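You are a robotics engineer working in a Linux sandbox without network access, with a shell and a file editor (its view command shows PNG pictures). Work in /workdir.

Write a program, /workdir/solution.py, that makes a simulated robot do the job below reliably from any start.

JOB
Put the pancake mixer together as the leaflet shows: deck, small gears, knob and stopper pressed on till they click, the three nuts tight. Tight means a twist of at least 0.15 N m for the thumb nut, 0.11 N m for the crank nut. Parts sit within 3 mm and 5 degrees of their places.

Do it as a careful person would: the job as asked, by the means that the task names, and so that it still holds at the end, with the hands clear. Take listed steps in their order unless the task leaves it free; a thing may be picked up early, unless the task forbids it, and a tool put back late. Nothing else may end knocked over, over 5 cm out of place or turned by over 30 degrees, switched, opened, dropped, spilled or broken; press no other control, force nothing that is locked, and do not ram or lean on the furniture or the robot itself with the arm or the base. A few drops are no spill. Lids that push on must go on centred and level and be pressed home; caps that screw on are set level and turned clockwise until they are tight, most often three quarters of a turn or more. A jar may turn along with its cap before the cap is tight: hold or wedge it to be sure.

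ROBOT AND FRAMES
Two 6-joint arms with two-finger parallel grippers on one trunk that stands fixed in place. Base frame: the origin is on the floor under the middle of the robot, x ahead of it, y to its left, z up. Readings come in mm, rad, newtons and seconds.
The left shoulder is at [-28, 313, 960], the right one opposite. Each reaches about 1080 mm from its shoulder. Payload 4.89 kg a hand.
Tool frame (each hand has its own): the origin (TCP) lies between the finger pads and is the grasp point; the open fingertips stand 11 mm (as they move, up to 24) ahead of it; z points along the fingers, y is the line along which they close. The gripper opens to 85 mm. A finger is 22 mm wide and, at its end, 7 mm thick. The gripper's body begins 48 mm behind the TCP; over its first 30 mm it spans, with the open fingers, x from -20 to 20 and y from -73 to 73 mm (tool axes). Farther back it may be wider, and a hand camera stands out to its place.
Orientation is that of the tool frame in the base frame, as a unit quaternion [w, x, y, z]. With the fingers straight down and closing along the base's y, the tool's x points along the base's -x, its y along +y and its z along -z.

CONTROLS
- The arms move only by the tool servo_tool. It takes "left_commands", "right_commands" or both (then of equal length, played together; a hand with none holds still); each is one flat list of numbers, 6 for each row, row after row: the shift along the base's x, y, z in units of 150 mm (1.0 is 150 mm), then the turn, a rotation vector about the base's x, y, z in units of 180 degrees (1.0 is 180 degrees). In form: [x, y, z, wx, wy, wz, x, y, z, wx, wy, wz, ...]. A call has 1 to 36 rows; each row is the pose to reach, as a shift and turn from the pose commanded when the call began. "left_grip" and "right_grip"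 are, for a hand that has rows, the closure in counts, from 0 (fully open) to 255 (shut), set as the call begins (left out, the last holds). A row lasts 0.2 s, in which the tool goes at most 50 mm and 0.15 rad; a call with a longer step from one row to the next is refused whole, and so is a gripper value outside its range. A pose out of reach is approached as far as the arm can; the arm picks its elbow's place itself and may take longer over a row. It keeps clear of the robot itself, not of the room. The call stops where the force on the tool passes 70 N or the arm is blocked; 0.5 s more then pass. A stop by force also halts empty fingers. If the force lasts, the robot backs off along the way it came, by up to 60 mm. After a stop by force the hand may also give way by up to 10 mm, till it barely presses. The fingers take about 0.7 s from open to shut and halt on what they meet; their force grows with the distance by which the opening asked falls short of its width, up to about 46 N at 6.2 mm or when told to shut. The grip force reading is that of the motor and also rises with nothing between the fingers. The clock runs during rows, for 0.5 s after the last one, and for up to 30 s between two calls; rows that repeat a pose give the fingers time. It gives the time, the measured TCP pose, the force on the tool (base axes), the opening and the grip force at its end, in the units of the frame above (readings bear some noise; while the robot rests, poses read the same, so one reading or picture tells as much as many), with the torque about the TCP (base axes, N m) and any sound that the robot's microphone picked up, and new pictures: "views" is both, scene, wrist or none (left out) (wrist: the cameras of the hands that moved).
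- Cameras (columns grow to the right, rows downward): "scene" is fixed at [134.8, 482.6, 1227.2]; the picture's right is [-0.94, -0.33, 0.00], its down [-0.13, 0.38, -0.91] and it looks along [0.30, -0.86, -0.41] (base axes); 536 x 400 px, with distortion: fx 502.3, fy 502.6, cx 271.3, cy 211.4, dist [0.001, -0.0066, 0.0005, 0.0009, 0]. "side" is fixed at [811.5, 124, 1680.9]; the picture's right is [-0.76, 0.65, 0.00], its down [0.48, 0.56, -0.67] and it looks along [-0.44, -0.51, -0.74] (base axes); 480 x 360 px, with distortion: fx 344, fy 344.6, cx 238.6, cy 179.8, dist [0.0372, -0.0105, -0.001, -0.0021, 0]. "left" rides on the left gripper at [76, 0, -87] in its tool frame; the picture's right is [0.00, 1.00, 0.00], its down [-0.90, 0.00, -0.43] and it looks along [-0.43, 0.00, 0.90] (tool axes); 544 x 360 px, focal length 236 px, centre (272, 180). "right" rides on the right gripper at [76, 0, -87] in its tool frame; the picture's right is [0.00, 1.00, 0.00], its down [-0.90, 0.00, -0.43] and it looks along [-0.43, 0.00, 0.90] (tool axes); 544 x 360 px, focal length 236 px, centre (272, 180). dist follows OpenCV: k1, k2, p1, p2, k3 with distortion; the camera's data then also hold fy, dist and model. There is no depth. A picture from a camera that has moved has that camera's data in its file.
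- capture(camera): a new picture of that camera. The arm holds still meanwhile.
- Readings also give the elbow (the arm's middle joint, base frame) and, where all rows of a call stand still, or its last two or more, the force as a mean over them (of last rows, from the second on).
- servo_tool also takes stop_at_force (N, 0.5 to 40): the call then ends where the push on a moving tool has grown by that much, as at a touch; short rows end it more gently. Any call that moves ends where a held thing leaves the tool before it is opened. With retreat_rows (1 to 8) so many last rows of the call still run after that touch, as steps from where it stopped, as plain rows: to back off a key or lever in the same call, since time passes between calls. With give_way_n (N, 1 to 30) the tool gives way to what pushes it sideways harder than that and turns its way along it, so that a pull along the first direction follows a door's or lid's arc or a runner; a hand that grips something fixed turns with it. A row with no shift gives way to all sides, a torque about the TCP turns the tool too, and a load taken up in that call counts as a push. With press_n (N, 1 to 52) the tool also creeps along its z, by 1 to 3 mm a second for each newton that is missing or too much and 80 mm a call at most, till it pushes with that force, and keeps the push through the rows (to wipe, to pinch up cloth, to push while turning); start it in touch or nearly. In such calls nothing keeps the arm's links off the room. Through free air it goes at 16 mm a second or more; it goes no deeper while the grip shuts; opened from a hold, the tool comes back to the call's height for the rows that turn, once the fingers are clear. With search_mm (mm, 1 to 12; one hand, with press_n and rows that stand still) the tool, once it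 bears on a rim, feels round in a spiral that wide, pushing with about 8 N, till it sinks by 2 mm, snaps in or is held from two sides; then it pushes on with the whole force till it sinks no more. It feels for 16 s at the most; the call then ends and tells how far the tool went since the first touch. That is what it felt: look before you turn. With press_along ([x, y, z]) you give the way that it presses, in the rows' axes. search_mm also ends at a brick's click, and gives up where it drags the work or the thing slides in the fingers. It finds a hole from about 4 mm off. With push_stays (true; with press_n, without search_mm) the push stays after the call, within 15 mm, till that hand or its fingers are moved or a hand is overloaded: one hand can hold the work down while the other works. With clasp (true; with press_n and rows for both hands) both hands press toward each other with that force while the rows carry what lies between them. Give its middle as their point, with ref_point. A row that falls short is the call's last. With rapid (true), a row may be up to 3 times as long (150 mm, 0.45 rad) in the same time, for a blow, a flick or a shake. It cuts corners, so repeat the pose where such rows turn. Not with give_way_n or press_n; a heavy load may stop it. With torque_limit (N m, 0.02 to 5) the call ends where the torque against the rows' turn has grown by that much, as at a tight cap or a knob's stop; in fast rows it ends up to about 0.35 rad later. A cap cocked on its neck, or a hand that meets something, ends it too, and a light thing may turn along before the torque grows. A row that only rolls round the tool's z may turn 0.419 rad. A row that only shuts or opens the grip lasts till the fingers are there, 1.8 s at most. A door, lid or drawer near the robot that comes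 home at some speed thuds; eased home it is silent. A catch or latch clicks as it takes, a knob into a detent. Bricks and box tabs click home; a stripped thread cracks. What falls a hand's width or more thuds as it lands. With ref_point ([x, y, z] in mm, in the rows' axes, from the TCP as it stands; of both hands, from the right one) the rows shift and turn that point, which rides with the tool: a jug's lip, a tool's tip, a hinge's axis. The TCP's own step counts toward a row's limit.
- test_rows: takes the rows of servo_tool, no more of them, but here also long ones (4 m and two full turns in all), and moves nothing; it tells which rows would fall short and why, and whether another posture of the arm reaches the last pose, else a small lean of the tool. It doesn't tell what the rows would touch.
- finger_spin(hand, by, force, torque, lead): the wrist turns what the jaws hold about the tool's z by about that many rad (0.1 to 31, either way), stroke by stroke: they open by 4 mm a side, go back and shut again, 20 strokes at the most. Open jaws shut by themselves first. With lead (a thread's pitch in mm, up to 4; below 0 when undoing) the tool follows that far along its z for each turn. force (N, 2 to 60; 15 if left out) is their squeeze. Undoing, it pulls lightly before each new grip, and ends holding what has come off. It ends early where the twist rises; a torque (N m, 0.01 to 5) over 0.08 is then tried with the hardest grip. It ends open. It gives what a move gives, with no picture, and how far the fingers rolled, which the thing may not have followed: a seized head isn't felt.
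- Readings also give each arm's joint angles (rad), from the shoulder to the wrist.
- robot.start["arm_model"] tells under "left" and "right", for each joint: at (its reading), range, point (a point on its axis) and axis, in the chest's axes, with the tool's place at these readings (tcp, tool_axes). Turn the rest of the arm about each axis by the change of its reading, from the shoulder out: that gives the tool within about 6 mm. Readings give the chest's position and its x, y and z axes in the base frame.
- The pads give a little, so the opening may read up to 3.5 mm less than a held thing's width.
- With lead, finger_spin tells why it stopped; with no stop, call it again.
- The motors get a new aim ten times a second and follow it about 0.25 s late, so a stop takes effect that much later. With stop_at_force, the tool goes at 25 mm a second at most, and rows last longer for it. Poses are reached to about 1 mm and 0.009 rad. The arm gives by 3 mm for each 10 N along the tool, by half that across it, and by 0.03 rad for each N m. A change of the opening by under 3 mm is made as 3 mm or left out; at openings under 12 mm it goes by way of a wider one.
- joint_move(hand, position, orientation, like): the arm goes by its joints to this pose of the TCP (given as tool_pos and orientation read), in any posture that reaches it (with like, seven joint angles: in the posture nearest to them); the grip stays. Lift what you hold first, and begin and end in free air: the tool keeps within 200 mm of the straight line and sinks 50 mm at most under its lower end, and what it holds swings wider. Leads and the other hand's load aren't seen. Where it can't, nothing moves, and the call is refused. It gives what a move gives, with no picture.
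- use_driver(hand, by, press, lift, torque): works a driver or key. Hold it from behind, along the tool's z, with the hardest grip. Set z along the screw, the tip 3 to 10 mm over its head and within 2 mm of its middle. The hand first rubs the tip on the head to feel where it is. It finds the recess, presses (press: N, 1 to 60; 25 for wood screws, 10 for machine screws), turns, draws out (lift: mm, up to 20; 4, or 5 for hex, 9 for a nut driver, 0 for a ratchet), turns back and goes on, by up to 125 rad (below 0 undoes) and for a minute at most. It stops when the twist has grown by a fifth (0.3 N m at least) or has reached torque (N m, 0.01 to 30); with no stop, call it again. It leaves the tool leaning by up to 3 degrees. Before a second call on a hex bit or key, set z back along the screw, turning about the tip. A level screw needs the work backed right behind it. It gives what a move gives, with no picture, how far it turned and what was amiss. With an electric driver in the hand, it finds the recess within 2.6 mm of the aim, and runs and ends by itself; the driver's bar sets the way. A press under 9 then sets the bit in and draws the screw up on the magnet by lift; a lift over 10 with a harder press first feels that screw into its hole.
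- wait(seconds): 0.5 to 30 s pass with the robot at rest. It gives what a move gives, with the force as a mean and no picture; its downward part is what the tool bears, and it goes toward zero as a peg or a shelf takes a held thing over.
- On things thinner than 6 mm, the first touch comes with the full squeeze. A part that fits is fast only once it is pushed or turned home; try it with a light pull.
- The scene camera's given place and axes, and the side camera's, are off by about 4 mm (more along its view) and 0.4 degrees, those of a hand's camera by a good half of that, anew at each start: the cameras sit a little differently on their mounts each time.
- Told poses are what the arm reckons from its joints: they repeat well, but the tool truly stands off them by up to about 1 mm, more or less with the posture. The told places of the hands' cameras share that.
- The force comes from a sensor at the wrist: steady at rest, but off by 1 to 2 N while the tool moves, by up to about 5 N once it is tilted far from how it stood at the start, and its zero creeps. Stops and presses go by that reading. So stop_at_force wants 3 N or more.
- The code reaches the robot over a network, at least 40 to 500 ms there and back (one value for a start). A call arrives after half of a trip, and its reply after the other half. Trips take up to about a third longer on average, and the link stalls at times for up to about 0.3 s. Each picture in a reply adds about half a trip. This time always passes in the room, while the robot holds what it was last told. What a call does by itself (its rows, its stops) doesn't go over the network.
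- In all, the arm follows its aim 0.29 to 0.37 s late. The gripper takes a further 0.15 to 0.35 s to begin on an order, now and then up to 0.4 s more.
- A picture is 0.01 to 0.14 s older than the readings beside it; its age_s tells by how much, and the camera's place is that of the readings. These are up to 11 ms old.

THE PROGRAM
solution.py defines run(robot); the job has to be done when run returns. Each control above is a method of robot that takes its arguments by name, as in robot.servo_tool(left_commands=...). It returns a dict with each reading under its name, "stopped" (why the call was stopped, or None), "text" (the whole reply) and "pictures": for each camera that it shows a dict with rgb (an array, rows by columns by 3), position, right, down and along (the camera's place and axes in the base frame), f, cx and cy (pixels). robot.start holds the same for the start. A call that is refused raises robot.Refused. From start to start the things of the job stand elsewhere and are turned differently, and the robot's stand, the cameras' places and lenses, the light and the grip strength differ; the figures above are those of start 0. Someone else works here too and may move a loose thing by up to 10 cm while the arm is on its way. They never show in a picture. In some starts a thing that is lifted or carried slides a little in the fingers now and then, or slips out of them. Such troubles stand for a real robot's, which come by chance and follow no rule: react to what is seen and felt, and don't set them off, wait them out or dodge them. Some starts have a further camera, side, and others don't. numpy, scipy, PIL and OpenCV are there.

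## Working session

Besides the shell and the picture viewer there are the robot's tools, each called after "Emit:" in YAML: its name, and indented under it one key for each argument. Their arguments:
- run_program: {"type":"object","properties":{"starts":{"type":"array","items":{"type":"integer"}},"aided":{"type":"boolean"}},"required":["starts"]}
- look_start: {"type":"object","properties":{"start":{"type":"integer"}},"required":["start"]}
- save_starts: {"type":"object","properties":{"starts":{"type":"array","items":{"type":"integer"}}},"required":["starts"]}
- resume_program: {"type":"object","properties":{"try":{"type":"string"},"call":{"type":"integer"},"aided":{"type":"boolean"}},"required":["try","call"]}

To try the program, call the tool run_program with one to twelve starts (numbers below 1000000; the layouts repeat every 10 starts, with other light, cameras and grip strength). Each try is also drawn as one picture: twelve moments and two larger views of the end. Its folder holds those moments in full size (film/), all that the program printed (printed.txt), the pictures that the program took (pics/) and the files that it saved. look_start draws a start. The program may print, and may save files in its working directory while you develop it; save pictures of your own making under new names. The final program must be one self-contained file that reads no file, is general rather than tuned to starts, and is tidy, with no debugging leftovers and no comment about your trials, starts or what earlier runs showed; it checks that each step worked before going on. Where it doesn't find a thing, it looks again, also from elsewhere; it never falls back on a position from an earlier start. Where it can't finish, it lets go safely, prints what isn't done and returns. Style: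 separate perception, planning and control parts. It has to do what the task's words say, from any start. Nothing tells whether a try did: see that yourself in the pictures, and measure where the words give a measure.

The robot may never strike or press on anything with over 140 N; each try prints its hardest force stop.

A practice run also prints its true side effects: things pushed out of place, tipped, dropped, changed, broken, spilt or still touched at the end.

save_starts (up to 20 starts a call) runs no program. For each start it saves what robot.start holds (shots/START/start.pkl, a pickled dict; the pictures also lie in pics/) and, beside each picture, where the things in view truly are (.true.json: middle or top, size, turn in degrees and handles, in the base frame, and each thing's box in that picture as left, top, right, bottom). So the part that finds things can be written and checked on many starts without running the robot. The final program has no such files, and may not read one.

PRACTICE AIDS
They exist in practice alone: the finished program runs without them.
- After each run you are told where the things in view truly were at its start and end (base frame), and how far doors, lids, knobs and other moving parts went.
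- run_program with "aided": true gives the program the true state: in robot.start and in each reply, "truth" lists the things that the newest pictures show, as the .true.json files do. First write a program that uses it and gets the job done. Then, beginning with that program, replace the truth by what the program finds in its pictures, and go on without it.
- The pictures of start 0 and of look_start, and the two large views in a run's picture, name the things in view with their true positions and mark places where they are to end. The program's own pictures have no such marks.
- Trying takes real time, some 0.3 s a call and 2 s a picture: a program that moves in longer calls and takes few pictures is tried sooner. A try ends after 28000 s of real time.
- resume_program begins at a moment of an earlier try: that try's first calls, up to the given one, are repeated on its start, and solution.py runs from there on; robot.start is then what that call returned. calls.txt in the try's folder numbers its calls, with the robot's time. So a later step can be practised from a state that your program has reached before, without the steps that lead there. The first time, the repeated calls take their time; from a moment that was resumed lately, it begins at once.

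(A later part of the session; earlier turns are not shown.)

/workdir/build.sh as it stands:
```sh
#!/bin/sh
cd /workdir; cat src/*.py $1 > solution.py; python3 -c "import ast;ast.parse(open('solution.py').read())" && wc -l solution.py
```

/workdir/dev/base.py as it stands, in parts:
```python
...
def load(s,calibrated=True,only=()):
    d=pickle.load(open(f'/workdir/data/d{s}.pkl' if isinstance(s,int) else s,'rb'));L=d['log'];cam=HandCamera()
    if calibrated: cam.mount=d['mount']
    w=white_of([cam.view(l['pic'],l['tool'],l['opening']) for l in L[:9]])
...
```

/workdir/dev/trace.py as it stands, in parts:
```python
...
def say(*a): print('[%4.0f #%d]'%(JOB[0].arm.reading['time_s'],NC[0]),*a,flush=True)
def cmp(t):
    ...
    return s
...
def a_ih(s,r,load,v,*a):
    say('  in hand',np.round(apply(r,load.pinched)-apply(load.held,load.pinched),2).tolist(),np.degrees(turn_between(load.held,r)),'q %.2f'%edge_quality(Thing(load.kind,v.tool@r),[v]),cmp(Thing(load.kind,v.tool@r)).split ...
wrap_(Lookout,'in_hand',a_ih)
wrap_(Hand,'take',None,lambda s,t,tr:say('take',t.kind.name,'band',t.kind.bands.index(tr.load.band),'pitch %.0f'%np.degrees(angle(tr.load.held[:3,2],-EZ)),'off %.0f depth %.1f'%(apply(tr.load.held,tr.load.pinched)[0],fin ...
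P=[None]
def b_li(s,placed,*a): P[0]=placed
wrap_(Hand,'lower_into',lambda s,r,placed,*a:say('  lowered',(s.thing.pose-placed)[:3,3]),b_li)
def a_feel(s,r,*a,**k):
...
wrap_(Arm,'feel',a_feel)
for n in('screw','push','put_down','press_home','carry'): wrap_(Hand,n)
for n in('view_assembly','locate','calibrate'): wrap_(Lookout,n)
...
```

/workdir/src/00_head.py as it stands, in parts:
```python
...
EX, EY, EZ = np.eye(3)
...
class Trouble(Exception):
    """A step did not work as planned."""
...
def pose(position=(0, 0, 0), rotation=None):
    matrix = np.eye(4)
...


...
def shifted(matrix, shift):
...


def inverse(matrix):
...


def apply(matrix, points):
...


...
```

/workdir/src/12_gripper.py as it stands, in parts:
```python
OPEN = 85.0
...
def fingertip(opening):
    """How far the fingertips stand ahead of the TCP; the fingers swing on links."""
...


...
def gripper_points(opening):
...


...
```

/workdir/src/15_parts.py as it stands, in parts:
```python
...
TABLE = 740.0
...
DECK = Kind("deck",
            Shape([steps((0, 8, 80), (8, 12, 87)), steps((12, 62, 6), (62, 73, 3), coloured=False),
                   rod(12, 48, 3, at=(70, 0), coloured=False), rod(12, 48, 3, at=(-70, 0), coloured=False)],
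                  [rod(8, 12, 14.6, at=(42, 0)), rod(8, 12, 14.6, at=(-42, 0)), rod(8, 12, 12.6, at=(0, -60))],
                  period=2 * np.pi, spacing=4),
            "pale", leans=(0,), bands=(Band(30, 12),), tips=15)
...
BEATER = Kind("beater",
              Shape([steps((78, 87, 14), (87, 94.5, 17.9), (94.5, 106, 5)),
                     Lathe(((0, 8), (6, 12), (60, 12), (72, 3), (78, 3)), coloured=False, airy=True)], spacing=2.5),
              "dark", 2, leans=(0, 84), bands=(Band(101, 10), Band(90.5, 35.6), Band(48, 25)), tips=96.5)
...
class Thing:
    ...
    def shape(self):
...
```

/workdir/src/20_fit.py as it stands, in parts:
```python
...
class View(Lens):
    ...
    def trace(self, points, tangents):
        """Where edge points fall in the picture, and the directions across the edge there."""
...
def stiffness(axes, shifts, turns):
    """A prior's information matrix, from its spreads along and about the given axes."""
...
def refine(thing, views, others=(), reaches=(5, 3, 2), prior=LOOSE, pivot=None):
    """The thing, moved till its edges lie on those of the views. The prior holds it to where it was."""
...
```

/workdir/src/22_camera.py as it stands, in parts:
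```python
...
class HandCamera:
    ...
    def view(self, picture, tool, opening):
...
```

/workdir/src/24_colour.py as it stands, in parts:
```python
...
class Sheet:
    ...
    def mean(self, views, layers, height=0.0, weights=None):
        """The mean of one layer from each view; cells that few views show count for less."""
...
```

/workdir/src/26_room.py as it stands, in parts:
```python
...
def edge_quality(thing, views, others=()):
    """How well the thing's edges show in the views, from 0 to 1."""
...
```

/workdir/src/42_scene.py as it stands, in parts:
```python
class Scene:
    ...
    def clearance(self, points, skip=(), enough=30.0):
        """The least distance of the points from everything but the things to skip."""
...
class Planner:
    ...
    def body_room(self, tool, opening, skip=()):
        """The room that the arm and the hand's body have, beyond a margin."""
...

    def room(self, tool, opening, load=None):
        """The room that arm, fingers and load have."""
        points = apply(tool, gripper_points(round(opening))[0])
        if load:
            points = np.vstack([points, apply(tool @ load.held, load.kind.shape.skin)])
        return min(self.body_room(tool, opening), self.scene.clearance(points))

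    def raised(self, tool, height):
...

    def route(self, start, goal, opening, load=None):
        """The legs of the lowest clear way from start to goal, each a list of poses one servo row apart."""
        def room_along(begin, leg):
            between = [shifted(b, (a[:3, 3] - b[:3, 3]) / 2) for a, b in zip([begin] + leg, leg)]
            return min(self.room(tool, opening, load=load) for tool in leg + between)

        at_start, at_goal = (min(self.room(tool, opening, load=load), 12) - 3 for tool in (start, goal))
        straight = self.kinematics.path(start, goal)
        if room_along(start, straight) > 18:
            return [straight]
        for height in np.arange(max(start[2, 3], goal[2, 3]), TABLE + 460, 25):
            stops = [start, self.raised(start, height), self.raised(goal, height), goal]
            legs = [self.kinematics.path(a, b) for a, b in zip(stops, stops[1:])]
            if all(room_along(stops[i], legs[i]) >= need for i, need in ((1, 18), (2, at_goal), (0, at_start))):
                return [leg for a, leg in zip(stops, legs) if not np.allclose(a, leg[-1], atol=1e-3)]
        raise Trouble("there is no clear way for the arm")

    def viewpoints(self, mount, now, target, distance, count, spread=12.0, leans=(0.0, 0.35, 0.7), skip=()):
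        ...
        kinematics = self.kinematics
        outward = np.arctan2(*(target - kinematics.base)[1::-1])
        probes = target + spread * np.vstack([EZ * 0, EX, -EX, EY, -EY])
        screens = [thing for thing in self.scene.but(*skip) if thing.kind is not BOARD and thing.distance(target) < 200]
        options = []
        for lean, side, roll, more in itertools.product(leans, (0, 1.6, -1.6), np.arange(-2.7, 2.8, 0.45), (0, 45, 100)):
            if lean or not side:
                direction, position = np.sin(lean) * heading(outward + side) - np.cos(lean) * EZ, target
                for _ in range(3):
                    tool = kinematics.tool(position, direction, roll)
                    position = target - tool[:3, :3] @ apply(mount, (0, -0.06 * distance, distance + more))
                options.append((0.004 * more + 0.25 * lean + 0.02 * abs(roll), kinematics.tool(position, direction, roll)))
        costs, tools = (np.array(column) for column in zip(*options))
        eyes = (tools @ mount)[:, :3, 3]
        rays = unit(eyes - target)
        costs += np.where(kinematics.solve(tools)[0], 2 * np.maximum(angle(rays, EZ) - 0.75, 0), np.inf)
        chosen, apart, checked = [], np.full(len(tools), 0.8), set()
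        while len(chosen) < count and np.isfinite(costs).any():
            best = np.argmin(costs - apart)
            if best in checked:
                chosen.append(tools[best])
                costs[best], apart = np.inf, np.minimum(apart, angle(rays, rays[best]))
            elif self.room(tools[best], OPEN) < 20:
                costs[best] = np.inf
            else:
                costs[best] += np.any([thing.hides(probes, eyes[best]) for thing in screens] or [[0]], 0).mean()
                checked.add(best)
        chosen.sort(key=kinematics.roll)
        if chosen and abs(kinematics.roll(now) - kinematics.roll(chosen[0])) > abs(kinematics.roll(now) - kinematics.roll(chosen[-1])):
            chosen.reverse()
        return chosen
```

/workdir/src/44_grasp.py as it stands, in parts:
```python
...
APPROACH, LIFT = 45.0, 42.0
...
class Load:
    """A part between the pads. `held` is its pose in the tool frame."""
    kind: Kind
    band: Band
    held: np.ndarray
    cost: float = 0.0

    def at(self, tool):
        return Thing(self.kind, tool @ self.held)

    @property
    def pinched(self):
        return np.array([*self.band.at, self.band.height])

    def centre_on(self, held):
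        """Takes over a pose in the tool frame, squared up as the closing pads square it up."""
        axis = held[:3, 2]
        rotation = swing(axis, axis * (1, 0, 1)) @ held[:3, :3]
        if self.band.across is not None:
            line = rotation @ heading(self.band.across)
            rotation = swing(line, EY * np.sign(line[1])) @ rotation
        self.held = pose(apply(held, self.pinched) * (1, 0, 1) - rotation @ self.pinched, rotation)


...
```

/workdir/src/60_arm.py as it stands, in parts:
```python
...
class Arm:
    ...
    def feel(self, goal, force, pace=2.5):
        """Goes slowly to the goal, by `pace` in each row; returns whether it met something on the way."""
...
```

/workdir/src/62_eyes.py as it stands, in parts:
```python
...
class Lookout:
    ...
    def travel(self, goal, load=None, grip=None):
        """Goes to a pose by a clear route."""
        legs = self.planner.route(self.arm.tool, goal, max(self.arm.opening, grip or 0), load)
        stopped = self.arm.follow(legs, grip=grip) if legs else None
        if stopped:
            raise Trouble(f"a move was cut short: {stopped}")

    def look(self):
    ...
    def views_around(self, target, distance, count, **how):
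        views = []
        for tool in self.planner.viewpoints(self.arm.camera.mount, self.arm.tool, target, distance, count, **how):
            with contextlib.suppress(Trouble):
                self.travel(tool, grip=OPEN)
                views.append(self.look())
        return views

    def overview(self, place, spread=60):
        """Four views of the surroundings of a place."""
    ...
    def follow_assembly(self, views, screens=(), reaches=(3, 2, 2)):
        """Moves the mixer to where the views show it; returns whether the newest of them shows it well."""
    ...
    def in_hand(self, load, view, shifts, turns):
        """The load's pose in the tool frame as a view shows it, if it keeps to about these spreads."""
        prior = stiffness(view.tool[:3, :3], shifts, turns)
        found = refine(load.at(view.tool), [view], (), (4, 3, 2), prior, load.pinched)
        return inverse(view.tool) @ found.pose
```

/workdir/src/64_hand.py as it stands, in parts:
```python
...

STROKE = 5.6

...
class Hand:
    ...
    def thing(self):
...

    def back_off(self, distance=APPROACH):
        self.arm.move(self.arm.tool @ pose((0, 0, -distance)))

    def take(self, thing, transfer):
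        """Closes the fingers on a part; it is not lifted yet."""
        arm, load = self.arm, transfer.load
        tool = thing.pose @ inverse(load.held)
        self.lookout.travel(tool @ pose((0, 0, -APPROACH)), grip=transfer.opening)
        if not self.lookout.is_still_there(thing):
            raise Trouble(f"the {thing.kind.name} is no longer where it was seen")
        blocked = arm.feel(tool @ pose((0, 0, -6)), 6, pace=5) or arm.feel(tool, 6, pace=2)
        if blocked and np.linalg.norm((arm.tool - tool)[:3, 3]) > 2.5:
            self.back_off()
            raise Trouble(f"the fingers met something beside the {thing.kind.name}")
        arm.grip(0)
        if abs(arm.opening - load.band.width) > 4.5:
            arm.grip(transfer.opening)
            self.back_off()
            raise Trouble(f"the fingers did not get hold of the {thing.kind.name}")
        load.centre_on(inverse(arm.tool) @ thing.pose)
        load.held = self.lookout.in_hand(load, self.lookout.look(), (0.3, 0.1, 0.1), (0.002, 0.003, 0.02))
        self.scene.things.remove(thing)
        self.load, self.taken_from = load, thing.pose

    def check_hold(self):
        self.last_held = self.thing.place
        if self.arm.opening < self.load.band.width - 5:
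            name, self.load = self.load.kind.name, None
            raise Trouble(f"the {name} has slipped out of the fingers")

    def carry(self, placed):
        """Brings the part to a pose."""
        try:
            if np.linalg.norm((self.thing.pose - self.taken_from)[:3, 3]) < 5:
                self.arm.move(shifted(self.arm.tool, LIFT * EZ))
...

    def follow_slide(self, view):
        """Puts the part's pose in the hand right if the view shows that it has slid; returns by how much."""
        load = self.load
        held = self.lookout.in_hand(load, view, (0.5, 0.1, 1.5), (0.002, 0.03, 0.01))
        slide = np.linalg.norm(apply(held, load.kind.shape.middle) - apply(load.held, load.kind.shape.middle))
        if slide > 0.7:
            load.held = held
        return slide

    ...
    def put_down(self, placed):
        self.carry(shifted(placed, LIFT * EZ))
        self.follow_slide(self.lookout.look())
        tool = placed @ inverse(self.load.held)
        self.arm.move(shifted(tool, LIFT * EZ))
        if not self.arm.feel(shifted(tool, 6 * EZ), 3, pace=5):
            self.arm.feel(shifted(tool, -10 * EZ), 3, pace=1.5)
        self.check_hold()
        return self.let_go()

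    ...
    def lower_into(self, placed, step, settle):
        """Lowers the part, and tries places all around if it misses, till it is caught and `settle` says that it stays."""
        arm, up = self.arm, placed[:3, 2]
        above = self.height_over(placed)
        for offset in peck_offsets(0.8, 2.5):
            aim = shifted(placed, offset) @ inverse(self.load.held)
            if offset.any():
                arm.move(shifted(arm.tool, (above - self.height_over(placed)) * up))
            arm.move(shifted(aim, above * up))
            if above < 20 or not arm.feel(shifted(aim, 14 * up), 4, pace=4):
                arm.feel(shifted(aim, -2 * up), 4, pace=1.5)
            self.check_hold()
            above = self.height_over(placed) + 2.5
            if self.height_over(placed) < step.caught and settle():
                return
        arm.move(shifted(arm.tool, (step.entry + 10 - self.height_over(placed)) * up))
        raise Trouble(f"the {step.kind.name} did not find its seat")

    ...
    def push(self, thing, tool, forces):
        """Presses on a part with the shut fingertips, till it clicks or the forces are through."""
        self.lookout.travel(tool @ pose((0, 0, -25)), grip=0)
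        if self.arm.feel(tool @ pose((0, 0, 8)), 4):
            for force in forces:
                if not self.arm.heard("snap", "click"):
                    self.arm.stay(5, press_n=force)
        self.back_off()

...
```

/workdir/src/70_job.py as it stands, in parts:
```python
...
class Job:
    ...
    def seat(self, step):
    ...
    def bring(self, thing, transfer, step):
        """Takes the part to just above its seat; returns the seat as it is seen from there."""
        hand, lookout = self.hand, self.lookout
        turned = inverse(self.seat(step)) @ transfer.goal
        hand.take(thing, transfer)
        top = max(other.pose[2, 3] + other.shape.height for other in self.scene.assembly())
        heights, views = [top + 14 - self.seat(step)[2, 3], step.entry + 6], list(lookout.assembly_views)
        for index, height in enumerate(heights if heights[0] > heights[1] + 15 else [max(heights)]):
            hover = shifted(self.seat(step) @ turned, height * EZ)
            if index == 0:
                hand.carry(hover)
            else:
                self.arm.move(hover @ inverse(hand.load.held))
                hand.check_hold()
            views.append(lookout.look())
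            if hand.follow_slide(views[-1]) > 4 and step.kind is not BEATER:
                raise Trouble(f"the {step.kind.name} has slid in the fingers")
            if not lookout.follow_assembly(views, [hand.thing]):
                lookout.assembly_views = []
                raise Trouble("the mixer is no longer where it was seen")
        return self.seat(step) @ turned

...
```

```bash
cd /workdir; cat > tmp/a.py <<'E'
import pickle,numpy as np,sys
np.set_printoptions(precision=1,suppress=True,linewidth=200)
L=pickle.load(open(sys.argv[1],'rb'))['log']
for l in L:
    if int(sys.argv[2])<=l['n']<=int(sys.argv[3]):
        tr={u['name']:u for u in l['truth'] or []}
        u=tr.get(sys.argv[4])
        print(l['n'],l['name'],l['tool'][:3,3],l['opening'],u and (u['centre'],u['yaw'],u['tilt']))
E
python3 tmp/a.py runs/014_start37/log.pkl 60 120 'gear deck'; sed -n 72,82p runs/014_start37/calls.txt | cut -c1-250; python3 tmp/a.py runs/014_start32/log.pkl 250 285 'mixer bowl'; sed -n 264,270p runs/014_start32/calls.txt | cut -c1-250; grep -n "#2[5-7][0-9]" runs/014_start32/printed.txt | cut -c1-200
```

```text
60 inspect [481.3 -89.7 901.5] 85.2 ([499.0, -80.0, 785.0], 31.0, 0)
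62 inspect [469.6 -21.8 886.8] 85.2 ([499.0, -80.0, 785.0], 31.0, 0)
64 is_still_there [498.5 -80.7 833. ] 26.4 ([499.0, -80.0, 785.0], 31.0, 0)
68 take [499.7 -80.8 788.2] 11.5 ([499.0, -81.0, 785.0], 31.0, 0)
71 bring [ 412.  -462.7  898.7] 11.5 ([412.0, -462.0, 896.0], -60.0, 0)
73 put_down [498.7 -81.2 829.8] 11.5 ([498.0, -81.0, 827.0], 31.0, 0)
80 view_assembly [ 413.3 -462.6  943.4] 85.2 ([507.0, -99.0, 785.0], 33.0, 0)
82 view_assembly [ 411.5 -463.3  943.7] 85.2 ([507.0, -99.0, 785.0], 33.0, 0)
84 view_assembly [ 417.  -428.2  937.8] 85.2 ([507.0, -99.0, 785.0], 33.0, 0)
86 inspect [469.1 -21.1 887.3] 85.2 ([507.0, -99.0, 785.0], 33.0, 0)
88 inspect [481.7 -88.8 901.8] 85.2 ([507.0, -99.0, 785.0], 33.0, 0)
90 inspect [519.  -81.2 901.7] 85.2 ([507.0, -99.0, 785.0], 33.0, 0)
92 is_still_there [507.3 -99.8 832.6] 25.9 ([507.0, -99.0, 785.0], 33.0, 0)
96 take [ 507.1 -100.4  787.7] 11.5 ([507.0, -100.0, 785.0], 33.0, 0)
99 bring [ 411.1 -461.9  898. ] 11.5 ([412.0, -462.0, 895.0], -60.0, 0)
101 put_down [ 506.5 -100.9  829.8] 11.5 ([507.0, -100.0, 828.0], 33.0, 0)
108 view_assembly [ 412.3 -462.7  943.4] 85.2 ([511.0, -110.0, 785.0], 34.0, 0)
110 view_assembly [ 411.5 -463.1  944.2] 85.2 ([511.0, -110.0, 785.0], 34.0, 0)
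112 view_assembly [ 417.1 -428.   937.1] 85.2 ([511.0, -110.0, 785.0], 34.0, 0)
114 inspect [477.7 -39.1 887.8] 85.2 ([511.0, -110.0, 785.0], 34.0, 0)
116 inspect [ 488.9 -108.3  902.6] 85.2 ([511.0, -110.0, 785.0], 34.0, 0)
118 inspect [ 526.3 -101.3  902.1] 85.2 ([511.0, -110.0, 785.0], 34.0, 0)
120 is_still_there [ 511.3 -110.5  833. ] 26.9 ([511.0, -110.0, 785.0], 34.0, 0)
72 194.2 s servo_tool
73 200.0 s servo_tool
74 201.1 s servo_tool
75 202.5 s servo_tool
76 205.4 s servo_tool
77 207.6 s servo_tool
78 209.1 s servo_tool
79 210.7 s servo_tool
80 214.3 s servo_tool
81 215.4 s servo_tool
82 220.9 s servo_tool
250 view_assembly [ 528.7 -469.5  946.5] 85.3 ([528.0, -470.0, 792.0], -166.0, 0)
252 view_assembly [ 528.8 -470.   946.3] 85.3 ([528.0, -470.0, 792.0], -166.0, 0)
254 inspect [ 573.9 -123.1  905.3] 85.3 ([528.0, -470.0, 792.0], -166.0, 0)
256 inspect [ 541.6 -139.7  905.1] 85.3 ([528.0, -470.0, 792.0], -166.0, 0)
258 inspect [ 589.5 -196.4  890.2] 85.3 ([528.0, -470.0, 792.0], -166.0, 0)
260 is_still_there [ 559.5 -135.7  833. ] 26.5 ([528.0, -470.0, 792.0], -166.0, 0)
264 take [ 559.1 -135.2  787.8] 11.6 ([528.0, -470.0, 792.0], -166.0, 0)
272 inspect [ 585.6 -199.4  914.5] 85.3 ([550.0, -473.0, 792.0], -151.0, 0)
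274 inspect [ 537.9 -142.4  929.6] 85.3 ([550.0, -473.0, 792.0], -151.0, 0)
276 inspect [ 569.9 -125.6  929.9] 85.3 ([550.0, -473.0, 792.0], -151.0, 0)
278 inspect [ 575.9 -124.4  904.9] 85.3 ([550.0, -473.0, 792.0], -151.0, 0)
280 inspect [ 543.1 -141.1  904.5] 85.3 ([550.0, -473.0, 792.0], -151.0, 0)
282 inspect [ 591.  -198.8  889.9] 85.3 ([550.0, -473.0, 792.0], -151.0, 0)
284 is_still_there [ 562.3 -135.5  834.6] 28.4 ([550.0, -473.0, 792.0], -151.0, 0)
264 637.4 s servo_tool
265 638.4 s servo_tool
266 639.7 s servo_tool
267 644.2 s servo_tool
268 648.2 s servo_tool
269 649.4 s servo_tool
270 650.8 s servo_tool
72:[ 610 #252]   assembly True 3 moved [0.03, 0.2] 0.02 q 0.55  true -0.5 -0.3 -0.7 tilt 0 yaw -166
73:[ 626 #258] inspect True deck [ 559.3 -135.4  785.3] tilt 0.0 yaw -93.5 | true -0.3 -0.6 -0.3 tilt 0 yaw -94 merits [133.3]
74:[ 626 #258] take deck band 0 pitch 0 off 0 depth 15.0 open 26 goal [ 528.5 -469.7  837.7] tilt 0
75:[ 637 #263]     take {} [ 559.1 -135.1  787.8] roll 0.08 F [-0.1  1.8 -0.1] tq 0.010 op 11.6  
76:[ 638 #264]   in hand [-0.14, 0.04, -0.09] [0. 0. 0.] q 0.63  true -0.3 +0.1 -0.4 tilt 0 yaw -94
78:[ 649 #268]      {'stop_at_force': 3} [ 555.9 -137.5  812.8] roll 0.10 F [ 0.1  2.  -2.2] tq 0.010 op 11.6 stopped in row 3 (right hand): the for 
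```

```bash
cd /workdir; sed -n 76,80p runs/014_start32/printed.txt | cut -c1-250; cp solution.py tmp/sol_014.py; cat > solution.py <<'E'
def run(robot):
    print(robot.start['text'][:1500])
    print([ (u['name'],u['centre'],u['tilt'],u['yaw']) for u in robot.start.get('truth') or []])
    r=robot.servo_tool(right_commands=[0.0]*6,views='both')
    print(r['text'][:900])
    print([ (u['name'],u['centre'],u['tilt'],u['yaw']) for u in r.get('truth') or []])
E
```

```text
[ 638 #264]   in hand [-0.14, 0.04, -0.09] [0. 0. 0.] q 0.63  true -0.3 +0.1 -0.4 tilt 0 yaw -94
Trying again: a move was cut short: the hand fell short of its aim.
[ 649 #268]      {'stop_at_force': 3} [ 555.9 -137.5  812.8] roll 0.10 F [ 0.1  2.  -2.2] tq 0.010 op 11.6 stopped in row 3 (right hand): the for 
[ 684 #282] inspect True deck [ 561.7 -137.2  785.2] tilt 0.0 yaw -94.0 | true +0.3 +0.2 -0.2 tilt 0 yaw -94 merits [ 45.  133.  133.6]
[ 684 #282] take deck band 0 pitch 0 off 0 depth 15.0 open 26 goal [ 528.5 -469.7  837.7] tilt 0
```

Emit:
resume_program:
  try: "014_start32"
  call: 267
  aided: true

```text
start 32: the program ran to its end; ended at 646 s after 1 calls; force stops 0; side effects: mixer deck is still touched; picture: runs/015_start32/film.png
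truly, at the start (base frame, mm): mixer bowl middle [528.0, -470.0, 792.0], turned -166.0 degrees; wire beater middle [672.0, -833.0, 756.0], turned -89.0 degrees; wire beater middle [551.0, -955.0, 756.0], turned -5.0 degrees; large gear wheel middle [363.0, -284.0, 769.0], turned 55.0 degrees; gear cover middle [402.0, -732.0, 767.0], turned -86.0 degrees; crank arm middle [442.0, -920.0, 758.0], turned 2.0 degrees; gear deck middle [560.0, -136.0, 785.0], turned -93.0 degrees; small gear middle [447.0, -262.0, 755.0], turned -92.0 degrees; small gear middle [382.0, -83.0, 751.0], turned -96.0 degrees; thumb nut middle [605.0, -737.0, 757.0], turned -92.0 degrees; thumb nut middle [472.0, -736.0, 757.0], turned 62.0 degrees; crank nut middle [545.0, -718.0, 757.0], turned 41.0 degrees; crank knob middle [503.0, -639.0, 764.0], turned -57.0 degrees; filler stopper middle [512.0, -262.0, 760.0], turned -4.0 degrees; plastic board middle [512.0, -155.0, 744.0], turned -96.0 degrees; plastic board middle [483.0, -767.0, 762.0], turned -86.0 degrees
truly, at the end (base frame, mm): mixer bowl middle [531.0, -471.0, 792.0], turned -169.0 degrees; wire beater middle [672.0, -833.0, 756.0], turned -89.0 degrees; wire beater middle [551.0, -955.0, 756.0], turned -5.0 degrees; large gear wheel middle [363.0, -284.0, 769.0], turned 54.0 degrees; gear cover middle [402.0, -732.0, 767.0], turned -86.0 degrees; crank arm middle [442.0, -920.0, 758.0], turned 2.0 degrees; gear deck middle [538.0, -468.0, 879.0], turned -121.0 degrees; small gear middle [447.0, -262.0, 755.0], turned -92.0 degrees; small gear middle [382.0, -83.0, 751.0], turned -96.0 degrees; thumb nut middle [605.0, -737.0, 757.0], turned -92.0 degrees; thumb nut middle [472.0, -736.0, 757.0], turned 62.0 degrees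; crank nut middle [545.0, -718.0, 757.0], turned 41.0 degrees; crank knob middle [503.0, -639.0, 764.0], turned -57.0 degrees; filler stopper middle [512.0, -262.0, 760.0], turned -4.0 degrees; leaflet middle [803.0, -498.0, 873.0], turned -96.0 degrees; plastic board middle [483.0, -767.0, 762.0], turned -86.0 degrees
8], [-0.0005, 0.0008, 1.0]]
[('mixer bowl', [531.0, -471.0, 792.0], 0, -169.0), ('wire beater', [672.0, -833.0, 756.0], 86, -89.0), ('wire beater', [551.0, -955.0, 756.0], 87, -5.0), ('large gear wheel', [363.0, -284.0, 769.0], 24, 54.0), ('gear cover', [402.0, -732.0, 767.0], 0, -86.0), ('crank arm', [442.0, -920.0, 758.0], 23, 2.0), ('gear deck', [538.0, -467.0, 879.0], 6, -121.0), ('small gear', [447.0, -262.0, 755.0], 0, -92.0), ('small gear', [382.0, -83.0, 751.0], 90, -96.0), ('thumb nut', [605.0, -737.0, 757.0], 0, -92.0), ('thumb nut', [472.0, -736.0, 757.0], 0, 62.0), ('crank nut', [545.0, -718.0, 757.0], 0, 41.0), ('crank knob', [503.0, -639.0, 764.0], 0, -57.0), ('filler stopper', [512.0, -262.0, 760.0], 0, -4.0), ('leaflet', [803.0, -498.0, 873.0], 0, -96.0), ('plastic board', [483.0, -767.0, 762.0], 0, -86.0)]
time_s: 645.3
left_tool_pos: [379.1, 560.7, 1179.8]
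left_orientation: [0.0, -0.001, 1.0, -0.001]
left_force: [0.2, -0.3, 0.4]
left_mean force: [0.35, -0.14, 1.01]
left_torque: [0.04, 0.02, -0.02]
left_opening: 85.3
left_grasp_force: 0.0
left_joint angles: [-0.806, -0.394, 0.0, 1.787, 1.391, 1.571, -0.805]
left_elbow: [-47.9, 296.9, 1352.1]
right_tool_pos: [531.3, -467.5, 915.0]
right_orientation: [0.013, 0.124, 0.992, 0.007]
right_force: [4.4, 13.0, 35.6]
right_mean force: [4.43, 12.59, 35.93]
right_torque: [0.15, -0.23, 0.06]
right_opening: 12.0
right_grasp_force: 42.7
right_joint angles: [-0.4, 0.072, 0.0, 2.124, 2.217, 1.548, -0.15]
right_elbow: [91.0, -425.0, 1384.0]
right joints allow a turn about the tool's z of: [3.142, -2.793]
chest position: [-0.4, 0.8, 960.0]
chest axes: [[1.0, 0.0, 0.0006], [0.0, 1.0, -0.0008], [-0.0006, 0.0008, 1.0]]
[('mixer bowl', [531.0, -471.0, 792.0], 0, -169.0), ('wire beater', [672.0, -833.0, 756.0], 86, -89.0), ('wire beater', [551.0, -955.0, 756.0], 87, -5.0), ('large gear wheel', [363.0, -284.0, 769.0], 24, 54.0), ('gear cover', [402.0, -732.0, 767.0], 0, -86.0), ('crank arm', [442.0, -920.0, 758.0], 23, 2.0), ('gear deck', [538.0, -468.0, 879.0], 6, -121.0), ('small gear', [447.0, -262.0, 755.0], 0, -92.0), ('small gear', [382.0, -83.0, 751.0], 90, -96.0), ('thumb nut', [605.0, -737.0, 757.0], 0, -92.0), ('thumb nut', [472.0, -736.0, 757.0], 0, 62.0), ('crank nut', [545.0, -718.0, 757.0], 0, 41.0), ('crank knob', [503.0, -639.0, 764.0], 0, -57.0), ('filler stopper', [512.0, -262.0, 760.0], 0, -4.0), ('leaflet', [803.0, -498.0, 873.0], 0, -96.0), ('plastic board', [483.0, -767.0, 762.0], 0, -86.0)]
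```

```bash
cd /workdir; python3 - <<'E'
import re
def sub(f,a,b,n=1):
    s=open(f).read(); assert a in s,(f,a); open(f,'w').write(s.replace(a,b) if n==0 else s.replace(a,b,n))
# load slack
sub('src/44_grasp.py','''    def centre_on(self, held):''','''    @property
    def slack(self):
        """How far it can slide along the fingers before it leaves them."""
        return min(fingertip(self.band.width) - apply(self.held, self.kind.shape.skin)[:, 2].min(), 38)

    def centre_on(self, held):''')
sub('src/44_grasp.py','''    """A part between the pads. `held` is its pose in the tool frame."""''','''    """A part between the pads. `held` is its pose in the tool frame, `clarity` how well its edges showed there."""''')
sub('src/44_grasp.py','''    cost: float = 0.0

    def at''','''    cost: float = 0.0
    clarity: float = 0.0

    def at''')
sub('src/42_scene.py','''    def room(self, tool, opening, load=None):
        """The room that arm, fingers and load have."""
        points = apply(tool, gripper_points(round(opening))[0])
        if load:
            points = np.vstack([points, apply(tool @ load.held, load.kind.shape.skin)])
        return min(self.body_room(tool, opening), self.scene.clearance(points))
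''','''    def room(self, tool, openings, load=None):
        """The room that arm, fingers and load have, at any of the openings and even if the load slides."""
        points = [gripper_points(round(opening))[0] for opening in openings]
        if load:
            points += [apply(shifted(load.held, slide * EZ), load.kind.shape.skin) for slide in (0, load.slack)]
        return min(self.body_room(tool, max(openings)), self.scene.clearance(apply(tool, np.vstack(points))))
''')
sub('src/42_scene.py','def route(self, start, goal, opening, load=None):','def route(self, start, goal, openings, load=None):')
sub('src/42_scene.py','self.room(tool, opening, load=load)','self.room(tool, openings, load)',0)
sub('src/42_scene.py','self.room(tools[best], OPEN)','self.room(tools[best], [OPEN])')
sub('src/62_eyes.py','''        legs = self.planner.route(self.arm.tool, goal, max(self.arm.opening, grip or 0), load)
''','''        openings = [self.arm.opening] + ([grip] if grip is not None and abs(grip - self.arm.opening) > 3 else [])
        legs = self.planner.route(self.arm.tool, goal, openings, load)
''')
sub('src/62_eyes.py','''        """The load's pose in the tool frame as a view shows it, if it keeps to about these spreads."""
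        prior = stiffness(view.tool[:3, :3], shifts, turns)
        found = refine(load.at(view.tool), [view], (), (4, 3, 2), prior, load.pinched)
        return inverse(view.tool) @ found.pose
''','''        """The load as a view shows it, if its pose in the hand keeps to about these spreads."""
        prior = stiffness(view.tool[:3, :3], shifts, turns)
        found = refine(load.at(view.tool), [view], (), (4, 3, 2), prior, load.pinched)
        return replace(load, held=inverse(view.tool) @ found.pose, clarity=edge_quality(found, [view]))
''')
sub('src/64_hand.py','''    def back_off(self, distance=APPROACH):
        self.arm.move(self.arm.tool @ pose((0, 0, -distance)))
''','''    def back_off(self):
        """Draws the fingers back, and lifts them till they are clear of everything however far they open."""
        tool = self.arm.tool @ pose((0, 0, -APPROACH))
        self.arm.move(tool)
        for lift in range(0, 100, 10):
            if self.lookout.planner.room(shifted(tool, lift * EZ), np.linspace(0, OPEN, 5)) > 8:
                break
        if lift:
            self.arm.move(shifted(tool, lift * EZ))
''')
sub('src/64_hand.py','''        load.held = self.lookout.in_hand(load, self.lookout.look(), (0.3, 0.1, 0.1), (0.002, 0.003, 0.02))
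        self.scene.things.remove(thing)
        self.load, self.taken_from = load, thing.pose
''','''        self.load = self.lookout.in_hand(load, self.lookout.look(), (0.3, 0.1, 0.1), (0.002, 0.003, 0.02))
        self.taken_from = thing.pose
        self.scene.things.remove(thing)
''')
sub('src/64_hand.py','''        load = self.load
        held = self.lookout.in_hand(load, view, (0.5, 0.1, 1.5), (0.002, 0.03, 0.01))
        slide = np.linalg.norm(apply(held, load.kind.shape.middle) - apply(load.held, load.kind.shape.middle))
        if slide > 0.7:
            load.held = held
        return slide
''','''        load, down = self.load, -view.tool[2, :3] * (1, 0, 1)
        seen = self.lookout.in_hand(load, view, (0.5, 0.1, 1.5), (0.002, 0.03, 0.01))
        if seen.clarity < 0.8 * load.clarity:
            slid = [replace(load, held=shifted(load.held, by * down)) for by in np.arange(0, load.slack + 3, 3)]
            fits = [self.lookout.in_hand(guess, view, (2, 0.1, 3), (0.002, 0.15, 0.05)) for guess in slid]
            seen = max([seen] + fits, key=lambda fit: fit.clarity * (1.15 if fit is seen else 1))
        skin = load.kind.shape.skin
        slide = np.linalg.norm(apply(seen.held, skin) - apply(load.held, skin), axis=1).mean()
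        if slide > 0.8:
            load.held = seen.held
        return slide
''')
sub('src/64_hand.py','''        if not self.arm.feel(shifted(tool, 6 * EZ), 3, pace=5):
            self.arm.feel(shifted(tool, -10 * EZ), 3, pace=1.5)
''','''        if not self.arm.feel(shifted(tool, 6 * EZ), TOUCH, pace=5):
            self.arm.feel(shifted(tool, -10 * EZ), TOUCH, pace=1.5)
''')
sub('src/64_hand.py','''        with contextlib.suppress(Trouble):
            if self.load:
                self.put_down(self.taken_from)
        if self.load:
            self.arm.feel(shifted(self.arm.tool, (TABLE - self.arm.tool[2, 3]) * EZ), 3)
''','''        for _ in range(3):
            with contextlib.suppress(Trouble):
                if self.load:
                    self.arm.move(shifted(self.arm.tool, 25 * EZ))
                    self.follow_slide(self.lookout.look())
                    self.put_down(self.taken_from)
        if self.load:
            self.arm.feel(shifted(self.arm.tool, (TABLE - self.arm.tool[2, 3]) * EZ), TOUCH)
''')
sub('src/64_hand.py','STROKE = 5.6','TOUCH, STROKE = 5.0, 5.6')
sub('src/64_hand.py','shifted(aim, 14 * up), 4, pace=4','shifted(aim, 14 * up), TOUCH, pace=4')
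sub('src/64_hand.py','shifted(aim, -2 * up), 4, pace=1.5','shifted(aim, -2.5 * up), TOUCH, pace=1.5')
sub('src/64_hand.py','pose((0, 0, 8)), 4)','pose((0, 0, 8)), TOUCH)')
sub('src/70_job.py','''        heights, views = [top + 14 - self.seat(step)[2, 3], step.entry + 6], list(lookout.assembly_views)
        for index, height in enumerate(heights if heights[0] > heights[1] + 15 else [max(heights)]):
            hover = shifted(self.seat(step) @ turned, height * EZ)
            if index == 0:
                hand.carry(hover)
            else:
                self.arm.move(hover @ inverse(hand.load.held))
                hand.check_hold()
            views.append(lookout.look())
            if hand.follow_slide(views[-1]) > 4 and step.kind is not BEATER:
                raise Trouble(f"the {step.kind.name} has slid in the fingers")
            if not lookout.follow_assembly(views, [hand.thing]):
''','''        views, slide = list(lookout.assembly_views), 0.0
        for move, height in ((hand.carry, top + 14 + hand.load.slack - self.seat(step)[2, 3]), (hand.sink, step.entry + 6)):
            move(shifted(self.seat(step) @ turned, height * EZ))
            views.append(lookout.look())
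            slide += hand.follow_slide(views[-1])
            if slide > 4 and step.kind is not BEATER:
                raise Trouble(f"the {step.kind.name} has slid in the fingers")
            if step.kind is not DECK and not lookout.follow_assembly(views, [hand.thing]):
''')
sub('src/64_hand.py','''    def follow_slide(self, view):''','''    def sink(self, placed):
        """Brings the part down to a pose, slowly and straight."""
        met = self.arm.feel(placed @ inverse(self.load.held), TOUCH + 1, pace=5)
        self.check_hold()
        if met:
            raise Trouble(f"the {self.load.kind.name} met something on its way down")

    def follow_slide(self, view):''')
sub('dev/trace.py','''    say('  in hand',np.round(apply(r,load.pinched)''','''    r=r.held
    if a[0][0]<1: say('  in hand',np.round(apply(r,load.pinched)''')
sub('dev/trace.py',"P=[None]\n","P=[None]\nwrap_(Hand,'follow_slide',lambda s,r,v:r>.8 and say('  SLID %.1f'%r,cmp(s.thing)))\n")
sub('dev/trace.py',"'press_home','carry')","'press_home','carry','sink')")
E
grep -n "\.room(" src/*.py dev/t15.py; ./build.sh dev/trace.py; (OMP_NUM_THREADS=1 timeout 500 python3 dev/t15.py 2 6 2>&1 | tail -40 | cut -c1-200)
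```

```text
src/42_scene.py:102:            return min(self.room(tool, openings, load) for tool in leg + between)
src/42_scene.py:104:        at_start, at_goal = (min(self.room(tool, openings, load), 12) - 3 for tool in (start, goal))
src/42_scene.py:139:            elif self.room(tools[best], [OPEN]) < 20:
src/64_hand.py:32:            if self.lookout.planner.room(shifted(tool, lift * EZ), np.linspace(0, OPEN, 5)) > 8:
dev/t15.py:21:            g=shifted(put,max(step.entry+6,924-tr.goal[2,3])*EZ);print('   ROUTE',t.kind.name,pick[:3,3],g[:3,3],k.roll(pick),k.roll(g),[round(float(j.planner.room(shifted(x,h*EZ),L.band.width,L)),1) for x in (pick,g) for h in (0,20,60,150)])
2216 solution.py
2 leaflet [-0.  2.] 0.4
Traceback (most recent call last):
  File "/workdir/dev/t15.py", line 31, in <module>
    show('fit',t,tr,t0);t.pose=tr.goal;t.fitted=True
    ~~~~^^^^^^^^^^^^^^^
  File "/workdir/dev/t15.py", line 19, in show
    try: j.planner.route(shifted(pick,LIFT*EZ),shifted(put,(LIFT if tag!='fit' else max(step.entry+6,924-tr.goal[2,3] if step.kind is not DECK else 22))*EZ),L.band.width,L)
         ~~~~~~~~~~~~~~~^^^^^^^^^^^^^^^^^^^^^^^^^^^^^^^^^^^^^^^^^^^^^^^^^^^^^^^^^^^^^^^^^^^^^^^^^^^^^^^^^^^^^^^^^^^^^^^^^^^^^^^^^^^^^^^^^^^^^^^^^^^^^^^^^^^^^^^^^^^^^^^^^^^^
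  File "/workdir/src/42_scene.py", line 104, in route
    at_start, at_goal = (min(self.room(tool, openings, load), 12) - 3 for tool in (start, goal))
    ^^^^^^^^^^^^^^^^^
  File "/workdir/src/42_scene.py", line 104, in <genexpr>
    at_start, at_goal = (min(self.room(tool, openings, load), 12) - 3 for tool in (start, goal))
                             ~~~~~~~~~^^^^^^^^^^^^^^^^^^^^^^
  File "/workdir/src/42_scene.py", line 84, in room
    points = [gripper_points(round(opening))[0] for opening in openings]
                                                               ^^^^^^^^
TypeError: 'int' object is not iterable
```

```bash
cd /workdir; sed -i 's/,L.band.width,L)/,[L.band.width],L)/g; s/max(step.entry+6,924-tr.goal\[2,3\] if step.kind is not DECK else 22)/(924-tr.goal[2,3] if step.kind is not DECK else 22)+L.slack/' dev/t15.py; (OMP_NUM_THREADS=1 timeout 500 python3 dev/t15.py 2 6 2>&1 | tail -50 | cut -c1-160)
```

```text
2 leaflet [-0.  2.] 0.4
2 fit beater tilt 86 band 1 pitch 60 off 7 depth 7.0 open+14 steep 26 60 crowd [ 0. inf] 7.5s
2 LAY beater tilt 86 band 0 pitch 90 off 7 depth 14.0 open+14 steep 4 4 crowd [0. 0.] 1.8s
2 fit beater tilt 86 band 0 pitch 45 off -7 depth 4.5 open+14 steep 41 45 crowd [0.   1.55] 6.9s
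2 LAY small gear tilt 90 band 0 pitch 75 off -4 depth 7.0 open+14 steep 15 15 crowd [0. 0.] 2.1s
2 stand small gear tilt 90 band 1 pitch 45 off -0 depth 3.0 open+14 steep 45 45 crowd [0.   0.01] 1.4s
2 fit crank nut tilt 0 band 0 pitch 0 off 0 depth 5.5 open+8 steep 0 0 crowd [0.49 0.3 ] 0.4s
6 leaflet [1. 2.] 0.4
6 LAY beater tilt 86 band 2 pitch 90 off 0 depth 7.0 open+14 steep 15 15 crowd [0.26 0.  ] 4.7s
6 fit beater tilt 86 band 0 pitch 30 off 4 depth 3.0 open+14 steep 56 30 crowd [0.   1.24] 7.0s
6 LAY small gear tilt 90 band 0 pitch 90 off 4 depth 7.0 open+14 steep 0 0 crowd [0. 0.] 0.7s
6 LAY small gear tilt 90 band 0 pitch 90 off 0 depth 7.0 open+14 steep 0 0 crowd [0. 0.] 0.6s
6 LAY small gear tilt 90 band 0 pitch 90 off 0 depth 7.0 open+14 steep 0 0 crowd [0. 0.] 0.6s
6 NO FIT small gear [ 512.11 -356.69  761.42] [ 381.31 -519.24  858.  ]
```

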